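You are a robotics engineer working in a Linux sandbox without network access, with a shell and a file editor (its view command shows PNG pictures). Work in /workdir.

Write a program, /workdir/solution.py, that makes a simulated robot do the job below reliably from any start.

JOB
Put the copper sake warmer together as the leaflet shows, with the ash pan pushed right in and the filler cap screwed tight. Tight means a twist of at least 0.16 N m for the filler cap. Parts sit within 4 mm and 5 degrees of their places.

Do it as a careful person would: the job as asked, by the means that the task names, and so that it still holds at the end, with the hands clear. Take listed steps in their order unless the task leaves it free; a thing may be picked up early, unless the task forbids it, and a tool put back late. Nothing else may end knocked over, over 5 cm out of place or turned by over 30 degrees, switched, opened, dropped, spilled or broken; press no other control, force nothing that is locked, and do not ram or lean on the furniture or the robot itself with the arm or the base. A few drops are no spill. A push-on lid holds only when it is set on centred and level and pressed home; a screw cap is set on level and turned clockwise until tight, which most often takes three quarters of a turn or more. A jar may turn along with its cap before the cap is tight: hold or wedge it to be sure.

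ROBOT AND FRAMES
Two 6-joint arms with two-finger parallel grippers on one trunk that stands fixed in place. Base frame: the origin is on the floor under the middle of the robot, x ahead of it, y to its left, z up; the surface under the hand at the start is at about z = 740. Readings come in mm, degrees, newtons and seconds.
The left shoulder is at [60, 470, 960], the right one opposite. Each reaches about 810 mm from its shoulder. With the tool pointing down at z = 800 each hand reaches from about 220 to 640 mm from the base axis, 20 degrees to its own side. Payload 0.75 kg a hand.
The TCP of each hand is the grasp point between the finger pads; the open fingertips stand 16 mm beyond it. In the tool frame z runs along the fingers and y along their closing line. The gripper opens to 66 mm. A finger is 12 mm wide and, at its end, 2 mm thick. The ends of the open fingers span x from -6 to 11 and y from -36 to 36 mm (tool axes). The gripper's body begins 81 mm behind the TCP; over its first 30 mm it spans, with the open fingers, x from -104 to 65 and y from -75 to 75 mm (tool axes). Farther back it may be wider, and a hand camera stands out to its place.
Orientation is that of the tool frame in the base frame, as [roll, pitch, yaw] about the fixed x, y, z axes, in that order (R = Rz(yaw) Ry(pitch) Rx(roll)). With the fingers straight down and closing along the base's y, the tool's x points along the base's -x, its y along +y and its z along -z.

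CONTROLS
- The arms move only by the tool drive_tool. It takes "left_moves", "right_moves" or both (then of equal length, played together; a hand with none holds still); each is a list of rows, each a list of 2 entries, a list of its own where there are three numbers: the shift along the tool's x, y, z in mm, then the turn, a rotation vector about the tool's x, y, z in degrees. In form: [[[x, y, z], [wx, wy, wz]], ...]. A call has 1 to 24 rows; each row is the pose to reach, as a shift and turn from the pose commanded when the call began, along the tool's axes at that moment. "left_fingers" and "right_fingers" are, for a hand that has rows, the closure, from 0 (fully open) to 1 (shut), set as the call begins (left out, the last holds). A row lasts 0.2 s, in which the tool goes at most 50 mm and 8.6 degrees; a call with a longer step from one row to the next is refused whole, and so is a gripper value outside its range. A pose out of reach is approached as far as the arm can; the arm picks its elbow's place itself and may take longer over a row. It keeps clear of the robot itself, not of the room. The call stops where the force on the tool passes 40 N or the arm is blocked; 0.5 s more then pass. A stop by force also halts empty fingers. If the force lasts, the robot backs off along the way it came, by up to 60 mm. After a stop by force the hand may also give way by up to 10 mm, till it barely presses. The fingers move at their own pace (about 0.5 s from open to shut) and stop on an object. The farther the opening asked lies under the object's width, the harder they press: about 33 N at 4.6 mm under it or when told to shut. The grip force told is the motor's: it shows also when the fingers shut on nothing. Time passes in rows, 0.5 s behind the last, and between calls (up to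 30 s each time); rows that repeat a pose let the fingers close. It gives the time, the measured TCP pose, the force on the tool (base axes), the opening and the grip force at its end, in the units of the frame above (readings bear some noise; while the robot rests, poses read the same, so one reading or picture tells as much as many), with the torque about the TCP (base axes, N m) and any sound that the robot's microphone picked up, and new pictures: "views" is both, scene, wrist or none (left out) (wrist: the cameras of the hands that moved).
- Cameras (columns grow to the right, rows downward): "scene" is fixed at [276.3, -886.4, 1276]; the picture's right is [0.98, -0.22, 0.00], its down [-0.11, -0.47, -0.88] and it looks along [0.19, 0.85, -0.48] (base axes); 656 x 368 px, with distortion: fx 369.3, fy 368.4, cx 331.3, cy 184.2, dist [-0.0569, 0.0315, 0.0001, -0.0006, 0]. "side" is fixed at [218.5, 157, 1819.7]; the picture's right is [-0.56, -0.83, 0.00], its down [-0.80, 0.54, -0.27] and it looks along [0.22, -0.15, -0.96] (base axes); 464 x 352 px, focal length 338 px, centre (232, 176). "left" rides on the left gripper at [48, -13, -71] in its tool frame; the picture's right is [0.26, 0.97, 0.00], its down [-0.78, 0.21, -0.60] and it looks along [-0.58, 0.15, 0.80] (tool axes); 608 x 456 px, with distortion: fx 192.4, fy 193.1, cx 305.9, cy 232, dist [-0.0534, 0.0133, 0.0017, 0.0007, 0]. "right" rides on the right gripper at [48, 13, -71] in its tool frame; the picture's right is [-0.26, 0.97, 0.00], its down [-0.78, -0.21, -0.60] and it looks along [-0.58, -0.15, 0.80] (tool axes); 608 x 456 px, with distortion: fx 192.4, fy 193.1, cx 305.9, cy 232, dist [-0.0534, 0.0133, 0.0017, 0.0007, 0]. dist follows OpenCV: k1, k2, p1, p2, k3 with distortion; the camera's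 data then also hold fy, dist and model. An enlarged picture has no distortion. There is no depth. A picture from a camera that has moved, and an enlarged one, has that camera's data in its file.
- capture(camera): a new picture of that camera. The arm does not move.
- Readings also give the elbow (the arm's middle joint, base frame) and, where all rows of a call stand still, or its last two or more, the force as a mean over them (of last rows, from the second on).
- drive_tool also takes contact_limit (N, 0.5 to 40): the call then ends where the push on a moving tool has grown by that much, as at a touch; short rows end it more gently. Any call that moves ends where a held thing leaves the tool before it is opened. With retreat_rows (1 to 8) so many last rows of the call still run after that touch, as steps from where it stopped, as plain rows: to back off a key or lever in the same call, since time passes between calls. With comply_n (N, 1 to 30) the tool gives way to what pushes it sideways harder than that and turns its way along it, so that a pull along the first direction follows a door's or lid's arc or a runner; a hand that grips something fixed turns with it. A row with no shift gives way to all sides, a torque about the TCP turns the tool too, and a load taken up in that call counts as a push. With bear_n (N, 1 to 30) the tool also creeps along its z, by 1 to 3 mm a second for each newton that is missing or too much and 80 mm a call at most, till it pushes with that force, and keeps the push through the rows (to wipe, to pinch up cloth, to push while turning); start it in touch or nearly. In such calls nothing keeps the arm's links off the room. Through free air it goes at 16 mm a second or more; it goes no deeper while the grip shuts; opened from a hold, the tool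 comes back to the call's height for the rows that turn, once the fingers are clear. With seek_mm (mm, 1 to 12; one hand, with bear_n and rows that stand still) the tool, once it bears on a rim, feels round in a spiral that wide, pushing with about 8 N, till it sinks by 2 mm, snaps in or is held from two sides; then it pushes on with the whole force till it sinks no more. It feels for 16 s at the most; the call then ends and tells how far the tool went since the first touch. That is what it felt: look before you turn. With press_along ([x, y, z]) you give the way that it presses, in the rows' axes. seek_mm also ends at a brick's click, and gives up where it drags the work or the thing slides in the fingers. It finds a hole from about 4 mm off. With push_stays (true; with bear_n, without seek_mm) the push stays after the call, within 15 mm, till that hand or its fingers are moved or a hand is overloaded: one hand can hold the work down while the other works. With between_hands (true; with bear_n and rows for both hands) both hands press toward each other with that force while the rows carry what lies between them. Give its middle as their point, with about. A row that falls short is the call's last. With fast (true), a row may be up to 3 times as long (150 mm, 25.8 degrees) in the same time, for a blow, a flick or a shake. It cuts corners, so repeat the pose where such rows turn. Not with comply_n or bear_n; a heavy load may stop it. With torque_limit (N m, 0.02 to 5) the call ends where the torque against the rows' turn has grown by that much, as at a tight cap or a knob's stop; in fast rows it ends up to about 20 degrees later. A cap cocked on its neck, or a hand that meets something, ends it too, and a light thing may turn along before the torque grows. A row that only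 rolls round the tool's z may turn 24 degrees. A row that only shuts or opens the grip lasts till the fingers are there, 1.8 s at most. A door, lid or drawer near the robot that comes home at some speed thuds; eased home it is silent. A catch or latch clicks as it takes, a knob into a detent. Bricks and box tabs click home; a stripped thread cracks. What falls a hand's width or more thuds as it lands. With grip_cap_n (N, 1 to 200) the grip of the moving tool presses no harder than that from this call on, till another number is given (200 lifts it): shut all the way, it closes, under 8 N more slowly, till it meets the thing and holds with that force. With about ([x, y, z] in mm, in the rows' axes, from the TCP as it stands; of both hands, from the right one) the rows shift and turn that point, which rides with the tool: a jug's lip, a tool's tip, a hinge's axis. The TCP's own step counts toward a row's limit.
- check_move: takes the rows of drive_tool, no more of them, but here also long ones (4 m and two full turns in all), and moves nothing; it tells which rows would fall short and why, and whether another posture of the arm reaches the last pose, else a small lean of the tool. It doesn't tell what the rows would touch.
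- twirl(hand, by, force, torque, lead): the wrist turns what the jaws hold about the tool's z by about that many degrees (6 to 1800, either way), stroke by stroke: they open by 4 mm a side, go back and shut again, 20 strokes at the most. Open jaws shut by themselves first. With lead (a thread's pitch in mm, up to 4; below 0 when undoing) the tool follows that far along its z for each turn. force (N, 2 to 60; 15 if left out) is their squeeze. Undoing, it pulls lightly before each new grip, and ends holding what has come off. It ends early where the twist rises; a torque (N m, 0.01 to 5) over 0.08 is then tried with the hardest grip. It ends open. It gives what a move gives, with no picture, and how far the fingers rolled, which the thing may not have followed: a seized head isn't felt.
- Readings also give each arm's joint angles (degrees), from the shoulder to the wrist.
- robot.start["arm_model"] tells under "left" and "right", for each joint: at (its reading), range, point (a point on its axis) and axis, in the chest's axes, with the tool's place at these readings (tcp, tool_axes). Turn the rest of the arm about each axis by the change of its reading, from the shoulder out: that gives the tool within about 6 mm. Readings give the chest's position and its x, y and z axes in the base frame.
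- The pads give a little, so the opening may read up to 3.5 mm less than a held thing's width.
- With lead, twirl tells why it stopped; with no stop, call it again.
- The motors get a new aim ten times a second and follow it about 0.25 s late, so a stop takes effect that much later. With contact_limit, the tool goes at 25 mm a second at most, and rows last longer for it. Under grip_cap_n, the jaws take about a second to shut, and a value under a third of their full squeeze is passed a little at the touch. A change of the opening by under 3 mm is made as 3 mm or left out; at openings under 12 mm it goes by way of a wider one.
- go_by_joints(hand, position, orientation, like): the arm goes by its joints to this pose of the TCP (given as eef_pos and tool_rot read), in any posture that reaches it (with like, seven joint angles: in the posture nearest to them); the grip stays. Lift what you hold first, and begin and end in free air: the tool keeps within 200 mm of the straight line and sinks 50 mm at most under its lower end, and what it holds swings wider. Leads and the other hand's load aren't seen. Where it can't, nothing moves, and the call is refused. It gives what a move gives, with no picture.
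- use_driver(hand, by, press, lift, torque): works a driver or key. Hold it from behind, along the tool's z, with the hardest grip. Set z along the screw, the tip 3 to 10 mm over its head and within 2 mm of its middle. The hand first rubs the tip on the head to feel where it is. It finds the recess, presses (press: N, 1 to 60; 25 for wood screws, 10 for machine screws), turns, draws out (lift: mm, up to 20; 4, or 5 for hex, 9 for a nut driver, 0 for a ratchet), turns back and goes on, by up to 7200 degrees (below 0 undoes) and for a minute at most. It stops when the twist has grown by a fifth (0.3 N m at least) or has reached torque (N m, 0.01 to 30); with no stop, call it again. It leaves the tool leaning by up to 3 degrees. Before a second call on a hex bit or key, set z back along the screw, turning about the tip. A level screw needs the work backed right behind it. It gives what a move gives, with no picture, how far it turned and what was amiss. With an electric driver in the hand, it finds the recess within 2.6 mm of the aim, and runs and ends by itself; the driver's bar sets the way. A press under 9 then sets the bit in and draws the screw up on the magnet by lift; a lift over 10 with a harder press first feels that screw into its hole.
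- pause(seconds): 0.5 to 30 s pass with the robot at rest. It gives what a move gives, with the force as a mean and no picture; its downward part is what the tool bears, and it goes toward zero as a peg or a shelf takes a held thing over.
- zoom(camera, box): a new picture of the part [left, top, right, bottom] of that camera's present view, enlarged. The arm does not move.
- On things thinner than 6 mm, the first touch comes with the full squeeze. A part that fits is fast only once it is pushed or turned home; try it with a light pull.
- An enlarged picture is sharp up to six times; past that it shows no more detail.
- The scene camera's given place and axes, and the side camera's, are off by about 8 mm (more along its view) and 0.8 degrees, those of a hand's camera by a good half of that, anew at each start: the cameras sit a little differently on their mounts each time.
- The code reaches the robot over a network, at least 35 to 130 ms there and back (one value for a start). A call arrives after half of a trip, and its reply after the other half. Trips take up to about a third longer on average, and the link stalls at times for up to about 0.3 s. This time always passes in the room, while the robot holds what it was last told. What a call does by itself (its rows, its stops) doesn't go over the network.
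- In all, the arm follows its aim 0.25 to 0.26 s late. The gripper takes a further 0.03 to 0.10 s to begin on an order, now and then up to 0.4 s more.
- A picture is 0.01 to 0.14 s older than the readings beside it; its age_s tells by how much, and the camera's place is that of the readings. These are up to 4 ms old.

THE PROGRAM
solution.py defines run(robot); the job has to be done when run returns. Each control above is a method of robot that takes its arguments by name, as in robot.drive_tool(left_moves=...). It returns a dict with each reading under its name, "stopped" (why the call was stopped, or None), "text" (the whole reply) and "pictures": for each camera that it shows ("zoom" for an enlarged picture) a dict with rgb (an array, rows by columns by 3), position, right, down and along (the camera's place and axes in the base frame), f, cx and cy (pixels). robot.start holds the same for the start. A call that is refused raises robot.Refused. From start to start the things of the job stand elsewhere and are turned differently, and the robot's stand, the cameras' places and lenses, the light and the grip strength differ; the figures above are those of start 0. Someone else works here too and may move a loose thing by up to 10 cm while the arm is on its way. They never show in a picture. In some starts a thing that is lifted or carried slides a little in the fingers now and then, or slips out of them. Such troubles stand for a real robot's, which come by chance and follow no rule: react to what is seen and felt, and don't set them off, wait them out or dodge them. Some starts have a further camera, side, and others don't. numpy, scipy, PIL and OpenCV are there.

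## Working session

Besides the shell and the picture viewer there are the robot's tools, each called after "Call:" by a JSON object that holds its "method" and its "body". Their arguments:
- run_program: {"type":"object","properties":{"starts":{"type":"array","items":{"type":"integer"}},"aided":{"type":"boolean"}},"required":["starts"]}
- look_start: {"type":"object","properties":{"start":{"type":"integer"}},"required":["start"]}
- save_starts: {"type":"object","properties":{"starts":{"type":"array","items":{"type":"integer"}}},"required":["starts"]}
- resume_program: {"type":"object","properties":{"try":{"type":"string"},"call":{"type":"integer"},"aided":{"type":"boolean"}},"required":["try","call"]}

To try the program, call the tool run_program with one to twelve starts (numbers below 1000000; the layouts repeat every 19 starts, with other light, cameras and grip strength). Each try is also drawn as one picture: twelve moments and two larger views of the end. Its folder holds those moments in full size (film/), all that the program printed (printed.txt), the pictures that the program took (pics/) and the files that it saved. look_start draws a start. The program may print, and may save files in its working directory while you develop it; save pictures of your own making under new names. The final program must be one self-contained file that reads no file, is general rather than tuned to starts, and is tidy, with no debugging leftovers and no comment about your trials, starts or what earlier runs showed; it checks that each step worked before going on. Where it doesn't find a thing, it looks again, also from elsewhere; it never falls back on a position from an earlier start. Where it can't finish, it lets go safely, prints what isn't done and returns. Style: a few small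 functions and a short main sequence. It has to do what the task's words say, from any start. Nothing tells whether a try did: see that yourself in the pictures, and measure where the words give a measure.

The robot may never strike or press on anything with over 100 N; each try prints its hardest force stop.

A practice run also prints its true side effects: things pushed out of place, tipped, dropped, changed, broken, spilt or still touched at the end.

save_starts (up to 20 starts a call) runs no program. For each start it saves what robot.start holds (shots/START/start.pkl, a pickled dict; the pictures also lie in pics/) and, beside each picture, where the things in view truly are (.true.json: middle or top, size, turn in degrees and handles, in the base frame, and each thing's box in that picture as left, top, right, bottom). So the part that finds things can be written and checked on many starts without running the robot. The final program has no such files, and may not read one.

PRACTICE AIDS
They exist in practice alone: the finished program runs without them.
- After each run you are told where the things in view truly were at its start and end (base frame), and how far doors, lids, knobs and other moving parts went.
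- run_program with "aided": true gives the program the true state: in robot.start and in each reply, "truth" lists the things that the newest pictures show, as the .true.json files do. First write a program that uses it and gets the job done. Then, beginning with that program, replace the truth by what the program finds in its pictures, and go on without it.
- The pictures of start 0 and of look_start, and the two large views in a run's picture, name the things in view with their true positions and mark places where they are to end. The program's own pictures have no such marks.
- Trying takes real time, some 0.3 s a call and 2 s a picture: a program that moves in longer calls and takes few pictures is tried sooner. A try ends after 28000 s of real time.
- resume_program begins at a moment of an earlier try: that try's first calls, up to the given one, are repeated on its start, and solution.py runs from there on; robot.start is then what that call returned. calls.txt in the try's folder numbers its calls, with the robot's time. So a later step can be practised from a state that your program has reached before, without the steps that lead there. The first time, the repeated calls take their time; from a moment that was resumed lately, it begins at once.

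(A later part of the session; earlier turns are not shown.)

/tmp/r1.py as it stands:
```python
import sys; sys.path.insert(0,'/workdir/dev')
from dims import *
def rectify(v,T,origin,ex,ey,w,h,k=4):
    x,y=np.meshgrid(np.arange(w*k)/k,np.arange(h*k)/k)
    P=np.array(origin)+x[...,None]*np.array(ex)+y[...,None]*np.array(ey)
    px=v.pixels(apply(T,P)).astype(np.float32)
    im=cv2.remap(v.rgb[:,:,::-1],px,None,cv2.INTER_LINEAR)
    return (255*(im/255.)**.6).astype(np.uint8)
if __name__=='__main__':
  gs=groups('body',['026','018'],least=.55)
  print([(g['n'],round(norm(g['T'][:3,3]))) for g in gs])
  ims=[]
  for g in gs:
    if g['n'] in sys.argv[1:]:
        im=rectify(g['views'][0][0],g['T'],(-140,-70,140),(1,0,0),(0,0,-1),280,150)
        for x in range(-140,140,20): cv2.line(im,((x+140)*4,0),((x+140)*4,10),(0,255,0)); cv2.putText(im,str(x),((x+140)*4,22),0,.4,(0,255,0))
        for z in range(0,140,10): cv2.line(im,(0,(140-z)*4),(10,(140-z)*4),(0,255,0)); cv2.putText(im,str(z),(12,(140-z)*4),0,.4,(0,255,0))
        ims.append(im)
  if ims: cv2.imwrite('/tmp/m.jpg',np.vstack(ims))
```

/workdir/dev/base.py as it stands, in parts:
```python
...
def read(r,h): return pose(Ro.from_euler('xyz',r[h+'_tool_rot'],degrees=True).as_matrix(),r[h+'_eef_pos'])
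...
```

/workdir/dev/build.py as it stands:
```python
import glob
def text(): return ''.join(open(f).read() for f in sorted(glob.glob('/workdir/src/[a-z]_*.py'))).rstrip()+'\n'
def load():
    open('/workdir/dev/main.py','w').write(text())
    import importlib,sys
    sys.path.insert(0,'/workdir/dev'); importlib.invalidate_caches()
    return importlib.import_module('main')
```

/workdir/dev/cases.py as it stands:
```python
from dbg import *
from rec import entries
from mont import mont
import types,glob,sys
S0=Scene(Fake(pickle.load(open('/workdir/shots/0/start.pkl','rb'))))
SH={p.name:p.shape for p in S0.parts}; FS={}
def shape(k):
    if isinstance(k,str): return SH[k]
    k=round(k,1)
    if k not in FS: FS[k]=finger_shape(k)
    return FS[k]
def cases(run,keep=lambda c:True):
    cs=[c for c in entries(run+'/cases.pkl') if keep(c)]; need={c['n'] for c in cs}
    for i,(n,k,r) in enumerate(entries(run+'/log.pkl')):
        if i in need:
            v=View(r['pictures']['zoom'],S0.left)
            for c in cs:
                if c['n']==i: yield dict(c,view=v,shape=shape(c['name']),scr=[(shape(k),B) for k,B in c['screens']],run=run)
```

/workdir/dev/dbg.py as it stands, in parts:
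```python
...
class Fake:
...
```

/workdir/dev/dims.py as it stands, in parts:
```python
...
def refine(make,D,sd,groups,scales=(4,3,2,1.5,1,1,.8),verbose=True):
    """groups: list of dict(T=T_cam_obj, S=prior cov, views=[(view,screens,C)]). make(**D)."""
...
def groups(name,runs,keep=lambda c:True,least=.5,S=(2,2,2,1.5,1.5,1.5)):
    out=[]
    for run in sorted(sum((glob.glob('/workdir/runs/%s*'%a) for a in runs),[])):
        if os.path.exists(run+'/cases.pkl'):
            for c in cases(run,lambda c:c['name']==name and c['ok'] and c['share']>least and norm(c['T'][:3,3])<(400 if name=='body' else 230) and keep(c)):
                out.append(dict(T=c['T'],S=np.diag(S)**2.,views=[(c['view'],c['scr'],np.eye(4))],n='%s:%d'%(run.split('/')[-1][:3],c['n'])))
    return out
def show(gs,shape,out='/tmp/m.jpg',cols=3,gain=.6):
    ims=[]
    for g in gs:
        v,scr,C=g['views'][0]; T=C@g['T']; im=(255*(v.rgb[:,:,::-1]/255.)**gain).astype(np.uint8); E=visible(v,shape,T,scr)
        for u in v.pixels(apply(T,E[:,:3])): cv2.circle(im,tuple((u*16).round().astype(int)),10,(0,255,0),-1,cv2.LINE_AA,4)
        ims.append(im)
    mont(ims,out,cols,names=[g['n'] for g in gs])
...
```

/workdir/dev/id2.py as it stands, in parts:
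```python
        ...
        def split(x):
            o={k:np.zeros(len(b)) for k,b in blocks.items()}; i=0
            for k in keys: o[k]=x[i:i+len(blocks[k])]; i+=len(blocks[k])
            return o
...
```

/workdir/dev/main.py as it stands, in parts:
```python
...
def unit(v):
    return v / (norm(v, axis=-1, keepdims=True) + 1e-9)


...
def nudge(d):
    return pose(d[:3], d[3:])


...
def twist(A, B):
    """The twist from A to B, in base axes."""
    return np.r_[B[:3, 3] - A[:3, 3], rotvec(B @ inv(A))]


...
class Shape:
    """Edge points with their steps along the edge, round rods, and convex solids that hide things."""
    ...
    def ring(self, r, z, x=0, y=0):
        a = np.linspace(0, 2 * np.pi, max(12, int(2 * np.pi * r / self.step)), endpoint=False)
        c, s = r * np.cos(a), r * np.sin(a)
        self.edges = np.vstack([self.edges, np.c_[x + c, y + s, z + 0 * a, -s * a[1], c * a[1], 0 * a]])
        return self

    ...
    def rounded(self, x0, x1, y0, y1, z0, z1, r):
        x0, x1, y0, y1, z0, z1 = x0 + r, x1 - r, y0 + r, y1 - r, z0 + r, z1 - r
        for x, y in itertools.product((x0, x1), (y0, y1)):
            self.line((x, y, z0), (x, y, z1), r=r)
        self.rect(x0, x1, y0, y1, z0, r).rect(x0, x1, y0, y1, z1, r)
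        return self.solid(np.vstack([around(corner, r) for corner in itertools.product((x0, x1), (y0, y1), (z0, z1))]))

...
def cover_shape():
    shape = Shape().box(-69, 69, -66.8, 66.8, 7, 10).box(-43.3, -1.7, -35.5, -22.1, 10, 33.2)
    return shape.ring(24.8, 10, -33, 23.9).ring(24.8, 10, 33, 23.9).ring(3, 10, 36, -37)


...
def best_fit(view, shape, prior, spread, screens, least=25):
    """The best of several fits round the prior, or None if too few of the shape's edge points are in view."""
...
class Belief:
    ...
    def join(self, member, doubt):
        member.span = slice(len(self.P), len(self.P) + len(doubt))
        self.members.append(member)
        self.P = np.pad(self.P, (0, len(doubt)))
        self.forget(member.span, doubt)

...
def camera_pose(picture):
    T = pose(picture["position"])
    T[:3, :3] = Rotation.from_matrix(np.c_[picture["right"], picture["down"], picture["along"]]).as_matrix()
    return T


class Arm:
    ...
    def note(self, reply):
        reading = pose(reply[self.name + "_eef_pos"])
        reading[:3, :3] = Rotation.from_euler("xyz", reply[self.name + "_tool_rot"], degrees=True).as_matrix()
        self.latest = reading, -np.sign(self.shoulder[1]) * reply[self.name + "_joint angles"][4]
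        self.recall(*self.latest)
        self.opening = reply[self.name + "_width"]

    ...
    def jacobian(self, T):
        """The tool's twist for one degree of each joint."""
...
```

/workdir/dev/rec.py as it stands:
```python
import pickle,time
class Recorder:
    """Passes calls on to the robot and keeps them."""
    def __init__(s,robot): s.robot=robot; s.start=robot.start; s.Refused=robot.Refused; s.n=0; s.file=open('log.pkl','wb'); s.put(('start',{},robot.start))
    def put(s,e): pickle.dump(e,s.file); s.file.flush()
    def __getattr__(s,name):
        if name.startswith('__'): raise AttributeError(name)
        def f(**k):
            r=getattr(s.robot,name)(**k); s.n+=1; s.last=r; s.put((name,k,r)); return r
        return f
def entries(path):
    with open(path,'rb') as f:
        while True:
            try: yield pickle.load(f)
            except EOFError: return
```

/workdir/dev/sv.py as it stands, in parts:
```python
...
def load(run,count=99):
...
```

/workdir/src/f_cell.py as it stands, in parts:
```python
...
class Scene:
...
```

View /tmp/m.jpg

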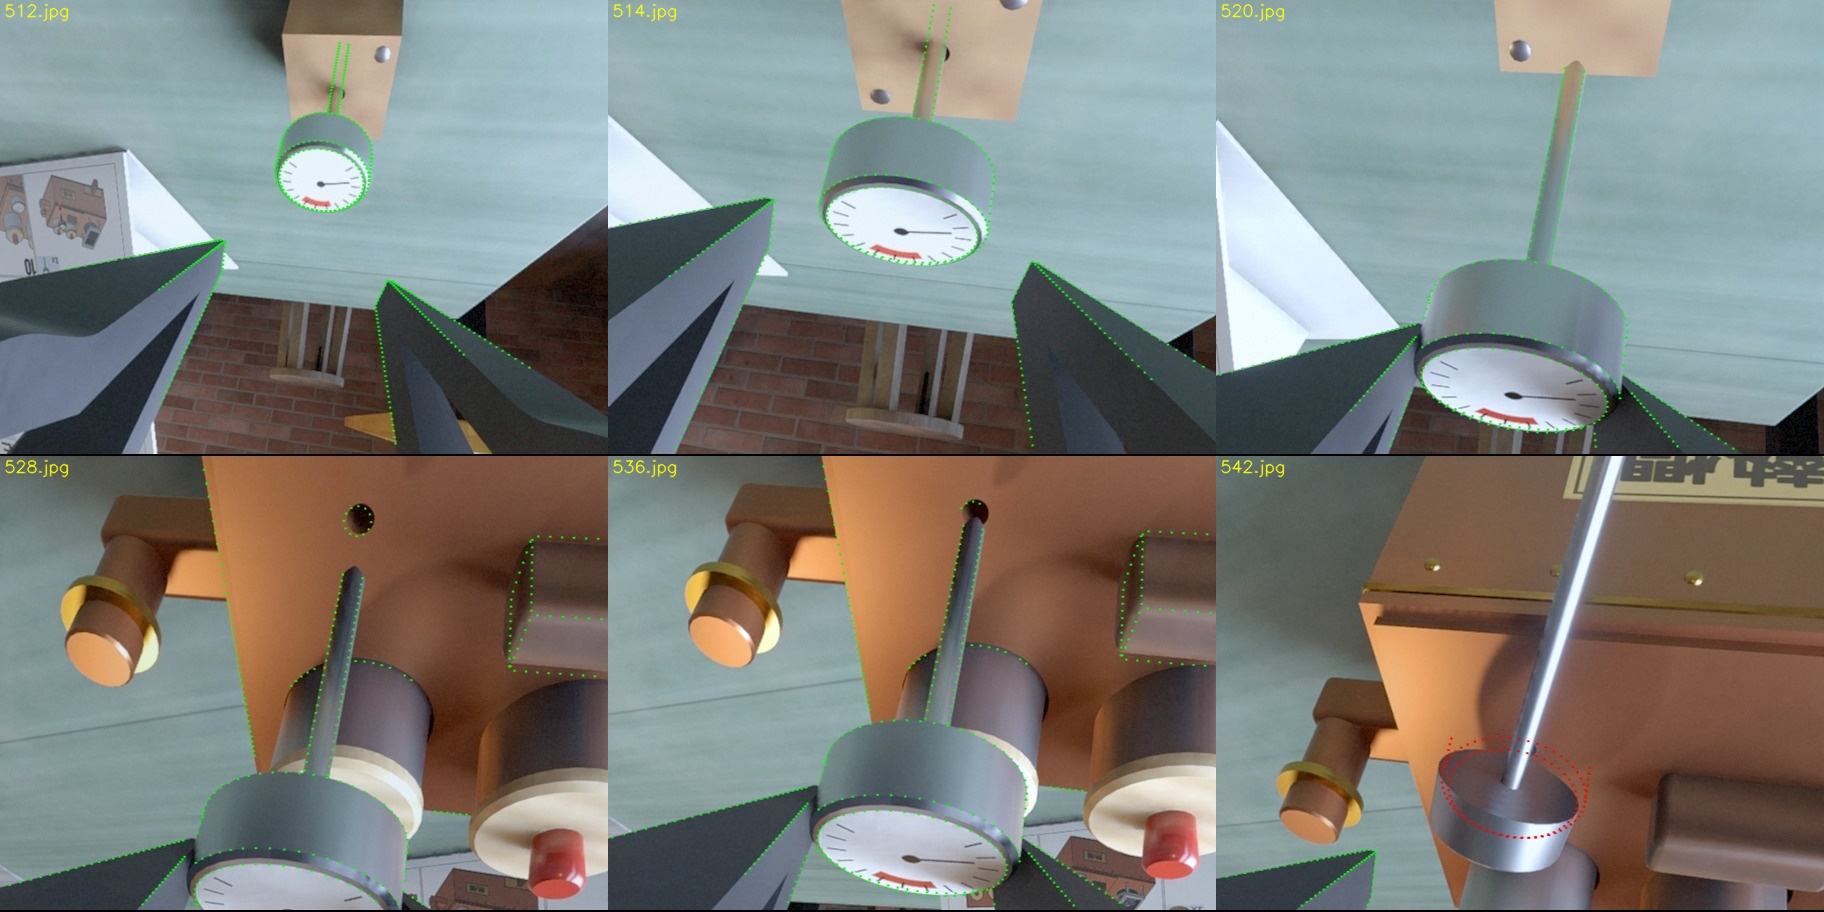

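```bash
cd /workdir/dev; cat > lv.py <<'E'
"""friction levels: command minus reading, per joint"""
from dbg import *
from rec import entries
import glob,sys
S0=Scene(Fake(pickle.load(open('/workdir/shots/0/start.pkl','rb'))))
def levels(run,name):
    arm=getattr(S0,name); C=None; out=[]
    d=glob.glob('/workdir/runs/%s*'%run)[0]; base=int(open(d+'/trace.txt').readline().split()[0][1:]) if 'CHECKPOINT 0' not in open(d+'/trace.txt').read() else 0
    for i,(n,k,r) in enumerate(entries(d+'/log.pkl')):
        if n=='zoom':
            if k['camera']==name: seen=camera_pose(r['pictures']['zoom'])@inv(arm.mount)
            continue
        if name+'_eef_pos' not in r: continue
        prev=arm.reading; arm.note(r)
        if name+'_moves' not in k:
            seen=arm.reading; continue
        if C is None: C=prev; seen=prev
        C0=C; C=C@nudge(np.ravel(k[name+'_moves'][-1]))
        if r['stopped']: C=arm.reading
        J=arm.jacobian(arm.reading)
        out.append(dict(n=i+base,dq=solve(J,twist(prev,arm.reading)),dc=solve(J,twist(C0,C)),lv=solve(J,twist(arm.reading,C)),J=J,t=r['clock'],rows=len(k[name+'_moves']),way=twist(prev,arm.reading),stopped=r['stopped'],grip=name+'_fingers' in k,F=r[name+'_wrist_force'],T=arm.reading,w=arm.opening))
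    return out
if __name__=='__main__':
    for o in levels(sys.argv[1],sys.argv[2]):
        if int(sys.argv[3])<=o['n']<=int(sys.argv[4]): print(o['n'],' | '.join('%5.2f %5.2f'%(a,b) for a,b in zip(o['dq'],o['lv'])))
    print('mm/deg',norm(o['J'][:3],axis=0))
E
python lv.py 032 left 524 538; python lv.py 031 right 372 386;  python lv.py 032 right 450 472
```

```text
524  0.60  0.12 | -0.10 -2.27 |  8.27 -0.08 |  0.68 -0.47 | -7.91 -0.35 | -1.68 -0.14
527  0.35  0.08 |  0.06 -2.14 |  1.61  0.42 | -0.16 -0.74 | -2.15 -0.58 | -1.05 -0.01
529  0.47  0.11 |  0.62 -0.48 | -0.02  0.15 | -2.07 -0.67 |  0.46 -0.32 |  1.19  0.17
531 -0.03 -0.13 | -0.04 -2.57 |  0.37  0.60 |  0.34 -0.48 | -0.64 -0.65 | -0.26 -0.14
533 -0.02 -0.22 | -0.18 -2.65 |  0.08  0.58 |  0.08 -0.52 | -0.09 -0.51 | -0.11 -0.09
535 -0.07 -0.26 | -0.09 -2.59 |  0.04  0.42 |  0.01 -0.49 |  0.18 -0.57 |  0.02 -0.12
537 -0.30 -0.13 | -0.07 -1.93 |  1.27  0.23 |  0.38 -0.66 | -0.96 -0.28 | -0.49 -0.11
538 -0.02 -0.08 |  4.76 -0.43 |  4.12  0.81 |  3.26 -0.64 | -8.67 -0.76 | -4.57 -0.11
mm/deg [5.43 5.47 7.29 3.23 3.49 0.  ]
372 -0.86  0.13 |  0.07 -0.32 |  7.27  0.83 |  1.39 -0.01 | -7.60 -0.54 | -0.71 -0.02
375  1.04  0.15 |  0.15  1.42 |  2.87  0.53 | -2.75  0.25 | -3.01 -0.12 |  2.22 -0.07
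377 -0.19  0.05 |  0.02  1.37 |  1.16  0.33 |  0.91  0.01 | -0.90 -0.12 | -0.15  0.06
379  0.05  0.21 | -0.61  0.02 |  0.09  0.21 | -0.63  0.20 | -0.36 -0.14 |  0.20 -0.05
381  0.00  0.23 |  0.13  1.70 | -0.25 -0.18 |  0.13  0.31 |  0.23 -0.04 |  0.07 -0.11
383 -0.04  0.26 |  0.02  1.78 |  0.58  0.36 |  0.14  0.28 | -0.54  0.05 | -0.41  0.01
385 -0.15  0.15 |  0.50  1.84 |  1.09  0.63 |  0.24  0.11 | -1.19  0.41 |  0.15  0.13
386  0.04  0.25 |  4.55  1.58 |  6.11  1.01 | -1.50  0.34 | -10.53 -0.47 |  1.43 -0.06
mm/deg [7.9  8.38 8.49 1.35 3.49 0.  ]
450 22.44 -0.07 | 54.92  1.51 | -94.50 -0.48 | -22.64 -0.18 | 42.07 -0.02 | 44.32  0.13
453 -0.62 -0.15 |  0.72  1.39 |  1.20  0.63 |  0.76  0.05 | -2.15 -0.48 | -0.52  0.17
455  0.02  0.09 |  0.09  1.36 |  0.87  0.77 |  0.11 -0.03 | -0.96 -0.70 |  0.10  0.40
457  0.10  0.07 |  0.14  1.34 | -0.03 -0.04 | -0.25  0.01 | -0.68 -0.24 |  0.47  0.09
459 -0.03 -0.15 | -0.02  1.37 |  0.07 -0.16 |  0.07  0.20 | -0.16  0.43 | -0.15 -0.11
461  0.02 -0.16 |  0.08  0.87 | -0.25  0.38 |  0.13  0.21 |  1.17 -0.26 | -0.06 -0.21
463  0.01 -0.00 | -0.08 -0.55 |  0.46  0.71 | -0.05 -0.08 | -0.51 -0.61 | -0.45  0.21
465  0.04  0.05 | -0.17 -0.56 | -0.23  0.05 |  0.02 -0.15 | -0.40 -0.48 |  0.14  0.49
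467 -0.07  0.14 | -0.12 -0.25 |  0.63  0.51 |  0.04 -0.27 |  0.02 -0.34 |  0.43  0.36
469  0.09  0.09 | -0.04  1.20 |  0.16 -0.33 | -0.17 -0.21 | -0.63 -0.23 | -0.03  0.09
471 -0.07 -0.14 |  0.26  1.66 |  0.97  0.28 | -0.03  0.16 | -0.94  0.25 |  0.02 -0.07
472 -0.03 -0.12 |  0.03  1.62 |  0.04  0.71 |  0.08  0.03 | -0.08 -0.71 | -0.16  0.14
mm/deg [4.18 4.45 6.42 3.48 3.49 0.  ]
```

```bash
cd /workdir/dev; cat > /tmp/p5.py <<'E'
import sys; sys.path.insert(0,'/workdir/dev'); sys.path.insert(0,'/tmp')
from dims import *
from r1 import rectify
def cover(w,l,z0,x0,x1,y0,y1,h,r,R,hx,hy,tr,tx,ty,zb):
    s=Shape().box(-w,w,-l,l,z0,10).rounded(x0,x1,y0,y1,zb,h,r)
    return s.ring(R,10,-hx,hy).ring(R,10,hx,hy).ring(tr,10,tx,ty)
gs=groups('bath cover',['030','031','032'],least=.5,S=(3,3,3,1.5,1.5,1.5)); print(len(gs))
gs=[g for g in gs if g['n'][:3]=='030' or int(g['n'][4:])%4<2]
D=dict(w=69,l=66.8,z0=7,x0=-43.6,x1=-1.4,y0=-35.8,y1=-21.8,h=33.8,r=2.5,R=24.8,hx=33,hy=23.9,tr=3,tx=36,ty=-37,zb=10)
sh=cover(**D); out=[]; o0=[]
for g in gs:
    v,scr,_=g['views'][0]; o0.append(best_fit(v,cover_shape(),g['T'],g['S'],scr)[1]); r=best_fit(v,sh,g['T'],g['S'],scr); g['T']=r[0]; out.append(r[1])
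print(np.mean(o0).round(3),np.mean(out).round(3))
D=refine(cover,D,{'*':.7,'hx':.2},gs,scales=(2,1.5,1,1,1,1))
print([g['n'] for g in gs])
gg=[gs[1],gs[-1],gs[-5],gs[-9]]
show(gg,cover(**D),cols=2)
ts=groups('thermometer',['032'],least=.5)
ims=[rectify(g['views'][0][0],g['T'],(-20,20,84),(1,0,0),(0,-1,0),40,40,8) for g in ts[:3]]
for g in (ts[2],):
    e=inv(g['T'])[:3,3]; a=unit(np.cross(UP,e*[1,1,0])); ims.append(rectify(g['views'][0][0],g['T'],-a*10+UP*15,a,-UP,20,20,16))
cv2.imwrite('/tmp/m2.jpg',np.hstack(ims))
E
python /tmp/p5.py
```

```text
29
0.691 0.74
w=68.77(0.21) l=66.94(0.21) z0=7.65(0.12) x0=-44.07(0.22) x1=-1.16(0.12) y0=-35.94(0.13) y1=-22.30(0.11) h=33.27(0.16) r=2.54(0.16) R=24.77(0.08) hx=32.99(0.10) hy=23.69(0.09) tr=3.00(0.04) tx=35.96(0.13) ty=-37.28(0.14) zb=10.02(0.19) share 0.767
['030:39', '030:41', '030:43', '030:49', '030:53', '030:54', '030:56', '030:58', '030:64', '031:21', '031:25', '031:29', '031:53', '031:57', '032:105', '032:108', '032:112', '032:116']
```

View /tmp/m.jpg

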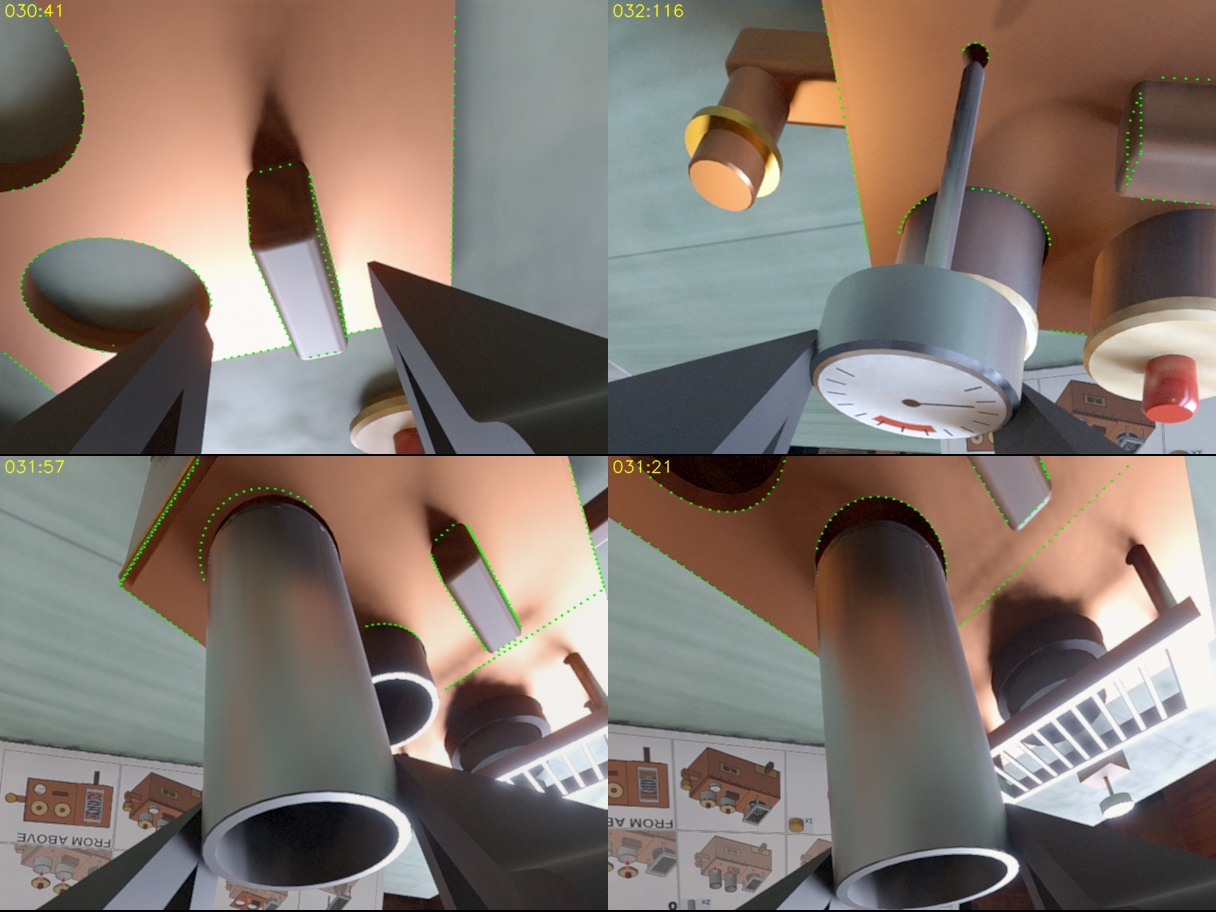

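View /tmp/m2.jpg

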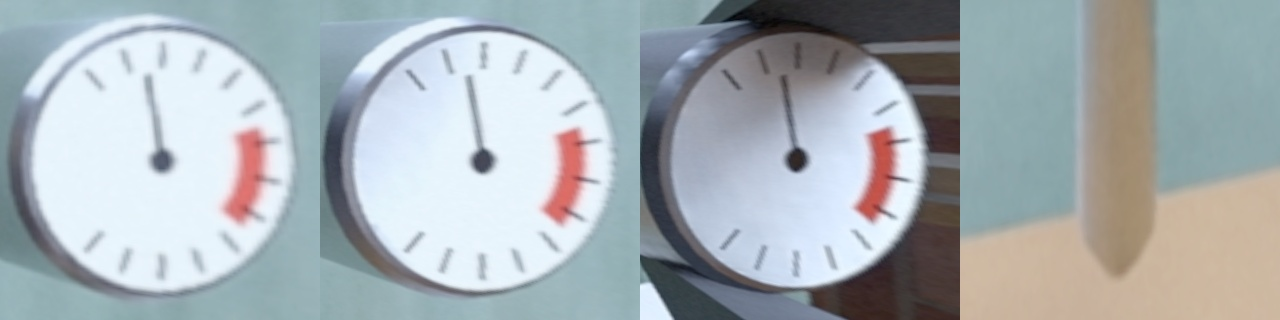

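```bash
cd /workdir; ls; wc -l src/*; cat src/a_geometry.py src/b_shapes.py
```

```text
dev
pics
runs
shots
solution.py
src
start0
truth19.pkl
   99 src/a_geometry.py
  163 src/b_shapes.py
  168 src/c_vision.py
   85 src/d_belief.py
  180 src/e_arm.py
  167 src/f_cell.py
  137 src/g_hands.py
   62 src/h_body.py
  136 src/i_job.py
 1197 total
"""Puts the copper sake warmer together with two soft arms and their hand cameras.

Lengths are in mm and angles in degrees. A pose is a 4 x 4 matrix; a twist is a shift and a
rotation vector. Every part is known by its edges. One Kalman filter holds the poses of the parts
together with the errors of the arms' readings, and each picture corrects both.
"""
import itertools
from collections import namedtuple

import cv2
import numpy as np
from numpy.linalg import inv, norm, solve
from scipy.spatial import ConvexHull
from scipy.spatial.transform import Rotation

TABLE = 740.0
UP = np.array([0.0, 0.0, 1.0])
RANDOM = np.random.default_rng(0)


class Setback(Exception):
    """Something did not go as it should."""


# ---------------------------------------------------------------- geometry

def pose(shift=(0, 0, 0), turn=(0, 0, 0)):
    T = np.eye(4)
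    T[:3, :3] = cv2.Rodrigues(np.radians(np.array(turn, float)))[0]
    T[:3, 3] = shift
    return T


def rotvec(T):
    return Rotation.from_matrix(T[:3, :3]).as_rotvec(degrees=True)


def apply(T, points):
    return np.asarray(points, float) @ T[:3, :3].T + T[:3, 3]


def unit(v):
    return v / (norm(v, axis=-1, keepdims=True) + 1e-9)


def heading(v):
    return np.degrees(np.arctan2(v[1], v[0]))


def wrap(angle, period=360):
    return (angle + period / 2) % period - period / 2


def nudge(d):
    return pose(d[:3], d[3:])


def gap(A, B):
    """The twist from A to B, in the axes of A."""
    D = inv(A) @ B
    return np.r_[D[:3, 3], rotvec(D)]


def twist(A, B):
    """The twist from A to B, in base axes."""
    return np.r_[B[:3, 3] - A[:3, 3], rotvec(B @ inv(A))]


def twisted(T, d):
    out = pose(turn=d[3:]) @ T
    out[:3, 3] = T[:3, 3] + d[:3]
    return out


def raised(T, height):
    return pose(UP * height) @ T


def adjoint(T):
    """Maps a twist in the frame T to the same motion in the frame above it."""
    R = T[:3, :3]
    return np.block([[R, np.radians(np.cross(T[:3, 3], R.T).T)], [0 * R, R]])


def around(point, reach):
    return point + reach * np.vstack([np.eye(3), -np.eye(3)])


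def outside(points, point):
    """How far a point lies outside the convex outline of some points, seen from above."""
    hull = cv2.convexHull(points[:, :2].astype(np.float32))
    return -cv2.pointPolygonTest(hull, (float(point[0]), float(point[1])), True)


def best(scored):
    """The pair of a score and a choice with the highest score."""
    return max(scored, key=lambda pair: pair[0], default=(-np.inf, None))


# ---------------------------------------------------------------- shapes

class Shape:
    """Edge points with their steps along the edge, round rods, and convex solids that hide things."""

    def __init__(self, step=2.5):
        self.step, self.solids = step, []
        self.edges, self.rods, self.corners = np.zeros((0, 6)), np.zeros((0, 7)), np.zeros((0, 3))

    def line(self, *points, r=0):
        for a, b in zip(np.array(points, float), np.array(points[1:], float)):
            n = int(norm(b - a) / self.step) + 1
            along = np.c_[a + (np.arange(n)[:, None] + 0.5) / n * (b - a), np.tile((b - a) / n, (n, 1))]
            if r:
                self.rods = np.vstack([self.rods, np.c_[along, np.full(n, r)]])
            else:
                self.edges = np.vstack([self.edges, along])
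        return self

    def ring(self, r, z, x=0, y=0):
        a = np.linspace(0, 2 * np.pi, max(12, int(2 * np.pi * r / self.step)), endpoint=False)
        c, s = r * np.cos(a), r * np.sin(a)
        self.edges = np.vstack([self.edges, np.c_[x + c, y + s, z + 0 * a, -s * a[1], c * a[1], 0 * a]])
        return self

    def rect(self, x0, x1, y0, y1, z, r=0):
        return self.line((x0, y0, z), (x1, y0, z), (x1, y1, z), (x0, y1, z), (x0, y0, z), r=r)

    def panel(self, x0, x1, y, z0, z1):
        return self.line((x0, y, z0), (x1, y, z0), (x1, y, z1), (x0, y, z1), (x0, y, z0))

    def solid(self, points):
        self.corners = np.vstack([self.corners, points])
        self.solids.append(np.unique(ConvexHull(points).equations.round(4), axis=0))
        return self

    def block(self, x0, x1, y0, y1, z0, z1):
        return self.solid(list(itertools.product((x0, x1), (y0, y1), (z0, z1))))

    def box(self, x0, x1, y0, y1, z0, z1, foot=True):
        for x, y in itertools.product((x0, x1), (y0, y1)):
            self.line((x, y, z0), (x, y, z1))
        if foot:
            self.rect(x0, x1, y0, y1, z0)
        return self.rect(x0, x1, y0, y1, z1).block(x0, x1, y0, y1, z0, z1)

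    def rounded(self, x0, x1, y0, y1, z0, z1, r):
        x0, x1, y0, y1, z0, z1 = x0 + r, x1 - r, y0 + r, y1 - r, z0 + r, z1 - r
        for x, y in itertools.product((x0, x1), (y0, y1)):
            self.line((x, y, z0), (x, y, z1), r=r)
        self.rect(x0, x1, y0, y1, z0, r).rect(x0, x1, y0, y1, z1, r)
        return self.solid(np.vstack([around(corner, r) for corner in itertools.product((x0, x1), (y0, y1), (z0, z1))]))

    def drum(self, r, z0, z1, x=0, y=0):
        self.line((x, y, z0), (x, y, z1), r=r)
        a = np.arange(20) * np.pi / 10
        return self.solid(np.vstack([np.c_[x + r * np.cos(a), y + r * np.sin(a), z + 0 * a] for z in (z0, z1)]))

    def outline(self, eye):
        """The edge points, with the rods' sides as they are seen from eye."""
        points, steps, r = self.rods[:, :3], self.rods[:, 3:6], self.rods[:, 6:]
        aside = np.cross(unit(steps), eye - points)
        lean = np.minimum(1, r / norm(aside, axis=1, keepdims=True))
        middle = points + r * lean * np.cross(unit(aside), unit(steps))
        sides = [np.c_[middle + side * r * np.sqrt(1 - lean ** 2) * unit(aside), steps] for side in (1, -1)]
        return np.vstack([self.edges, *sides])

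    def distance(self, points):
        return np.min([(points @ planes[:, :3].T + planes[:, 3]).max(1) for planes in self.solids], 0)

    def hides(self, points, eye, margin):
        hidden = np.zeros(len(points), bool)
        for planes in self.solids:
            a = points @ planes[:, :3].T + planes[:, 3] - margin
            b = planes[:, :3] @ eye + planes[:, 3] - margin
            t = a / (a - b + 1e-12)
            enter = np.where(a > 0, np.where(b > 0, 2, t), 0).max(1)
            hidden |= enter < np.where((b > 0) & (a <= 0), t, 1).min(1)
        return hidden


FIRE_HOLE, NECK, BATH, TOP = -72.0, 165.5, 52.1, 126.0
LEGS = list(itertools.product((-22, 22), (-50.1, 50.1)))


def body_shape():
    shape = Shape(4).box(-125.2, 125.2, -70, 70, 0, TOP, foot=False).rect(-12.2, 116.6, -61.9, 61.9, TOP)
    shape.ring(28.7, TOP, FIRE_HOLE).panel(-107.8, -36.3, -70, 11.4, 38.7)
    shape.panel(17, 87.1, -70, 49.3, 85.3).panel(19.3, 84.8, -70, 51.6, 83)
    for x, y in LEGS:
        shape.ring(3.4, TOP, FIRE_HOLE + x, y)
    shape.drum(10.5, TOP, 137, NECK).ring(9.4, 138.2, NECK).drum(15, 121, TOP, NECK).ring(15, TOP, NECK)
    return shape.block(125, NECK + 13, -12, 12, 70, 121)


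def pan_shape():
    shape = Shape().rect(-32.1, 32.1, -19.2, 70.6, 24.6).panel(-31.8, 31.8, 77.3, 0, 24.6)
    for x, z in itertools.product((-35.4, 35.4), (0, 24.6)):
        shape.line((x, -22.6, z), (x, 74, z))
    plan = ((35.4, -22.6), (35.4, 74), (31.8, 77.3))
    shape.solid([(side * x, y, z) for side in (-1, 1) for x, y in plan for z in (0, 24.6)])
    return shape.box(-40, 40, -25.4, -22.6, 0, 30.8).rounded(-8, 8, -70, -25.4, 0, 24.1, 2.9)


def pot_shape():
    return Shape().drum(28, 1, 75.5).ring(28, 75.5).ring(23.3, 76).ring(28, 1)


def briquette_shape():
    return Shape().drum(22.1, 0, 45.7).ring(22.1, 45.7).ring(22.1, 0).ring(2.8, 45.7)


def grill_shape():
    shape = Shape().box(-27, 27, -56, 56, 54, 64).rect(-22, 22, -45.1, 45.1, 64)
    for x, y in LEGS:
        shape.drum(2.85, 0.5, 54, x, y).ring(2.4, 0.5, x, y)
    return shape


def cover_shape():
    shape = Shape().box(-69, 69, -66.8, 66.8, 7, 10).box(-43.3, -1.7, -35.5, -22.1, 10, 33.2)
    return shape.ring(24.8, 10, -33, 23.9).ring(24.8, 10, 33, 23.9).ring(3, 10, 36, -37)


def beaker_shape():
    return Shape().drum(24, 1.5, 115.7).ring(24, 115.7).ring(21, 116).ring(24, 1.5)


def lid_shape():
    return Shape(2).drum(25, 7, 11).ring(25, 7).ring(25, 11).ring(23, 13).drum(7, 13, 27).ring(7, 13).ring(6, 29)


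def thermometer_shape():
    return Shape(2).drum(18, 69.7, 82.6).ring(18, 69.7).ring(18, 82.6).ring(16.1, 84).drum(2.2, 0, 69.7)


def cap_shape():
    return Shape(2).drum(15.9, 1, 17).ring(15.9, 1).ring(15.9, 17).ring(13.9, 19)


def finger_shape(opening):
    shape = Shape(1.5)
    for side in (-1, 1):
        def at(x, y, z):
            return x, side * (opening / 2 + y), z
        shape.line(at(-15.9, 3.5, -24.6), at(-2.8, 0, 16.4), at(7.3, 0, 16.4), at(16.1, 3.1, -24.6))
        shape.line(at(7.3, 1.1, 16.4), at(16.4, 17.3, -24.6))
        section = ((7.2, 16.3, 0.1, 1), (-2.7, 16.3, 0.1, 1), (19, -39, 4.4, 22.5), (-20, -39, 4.9, 22.5))
        shape.solid([at(x, y, z) for x, z, inner, outer in section for y in (inner, outer)])
        shape.solid([at(x, y, z) for x in (-25, 25) for y in (6, 32) for z in (-85, -42)])
    return shape.block(-30, 30, -75, 75, -125, -81)


def hand_points(opening):
    """Points on the outside of the fingers, the gripper's body, the camera and the wrist."""
    fingers = [(2 + x * (5 + 0.27 * back), side * (opening / 2 + y * (1 + 0.4 * back)), 16 - back)
               for back, x, y, side in itertools.product(range(0, 70, 11), (-1, 1), (0, 1), (-1, 1))]
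    return np.array([*fingers, *itertools.product((-28, 0, 28), range(-75, 76, 25), [-81]),
                     *itertools.product((45, 68), (-25, 0, 25), (-68, -95)),
                     *itertools.product((-104, -65), (-30, 0, 30), [-95]),
                     *itertools.product((-35, 35), (-35, 35), (-130, -170, -210))])
```

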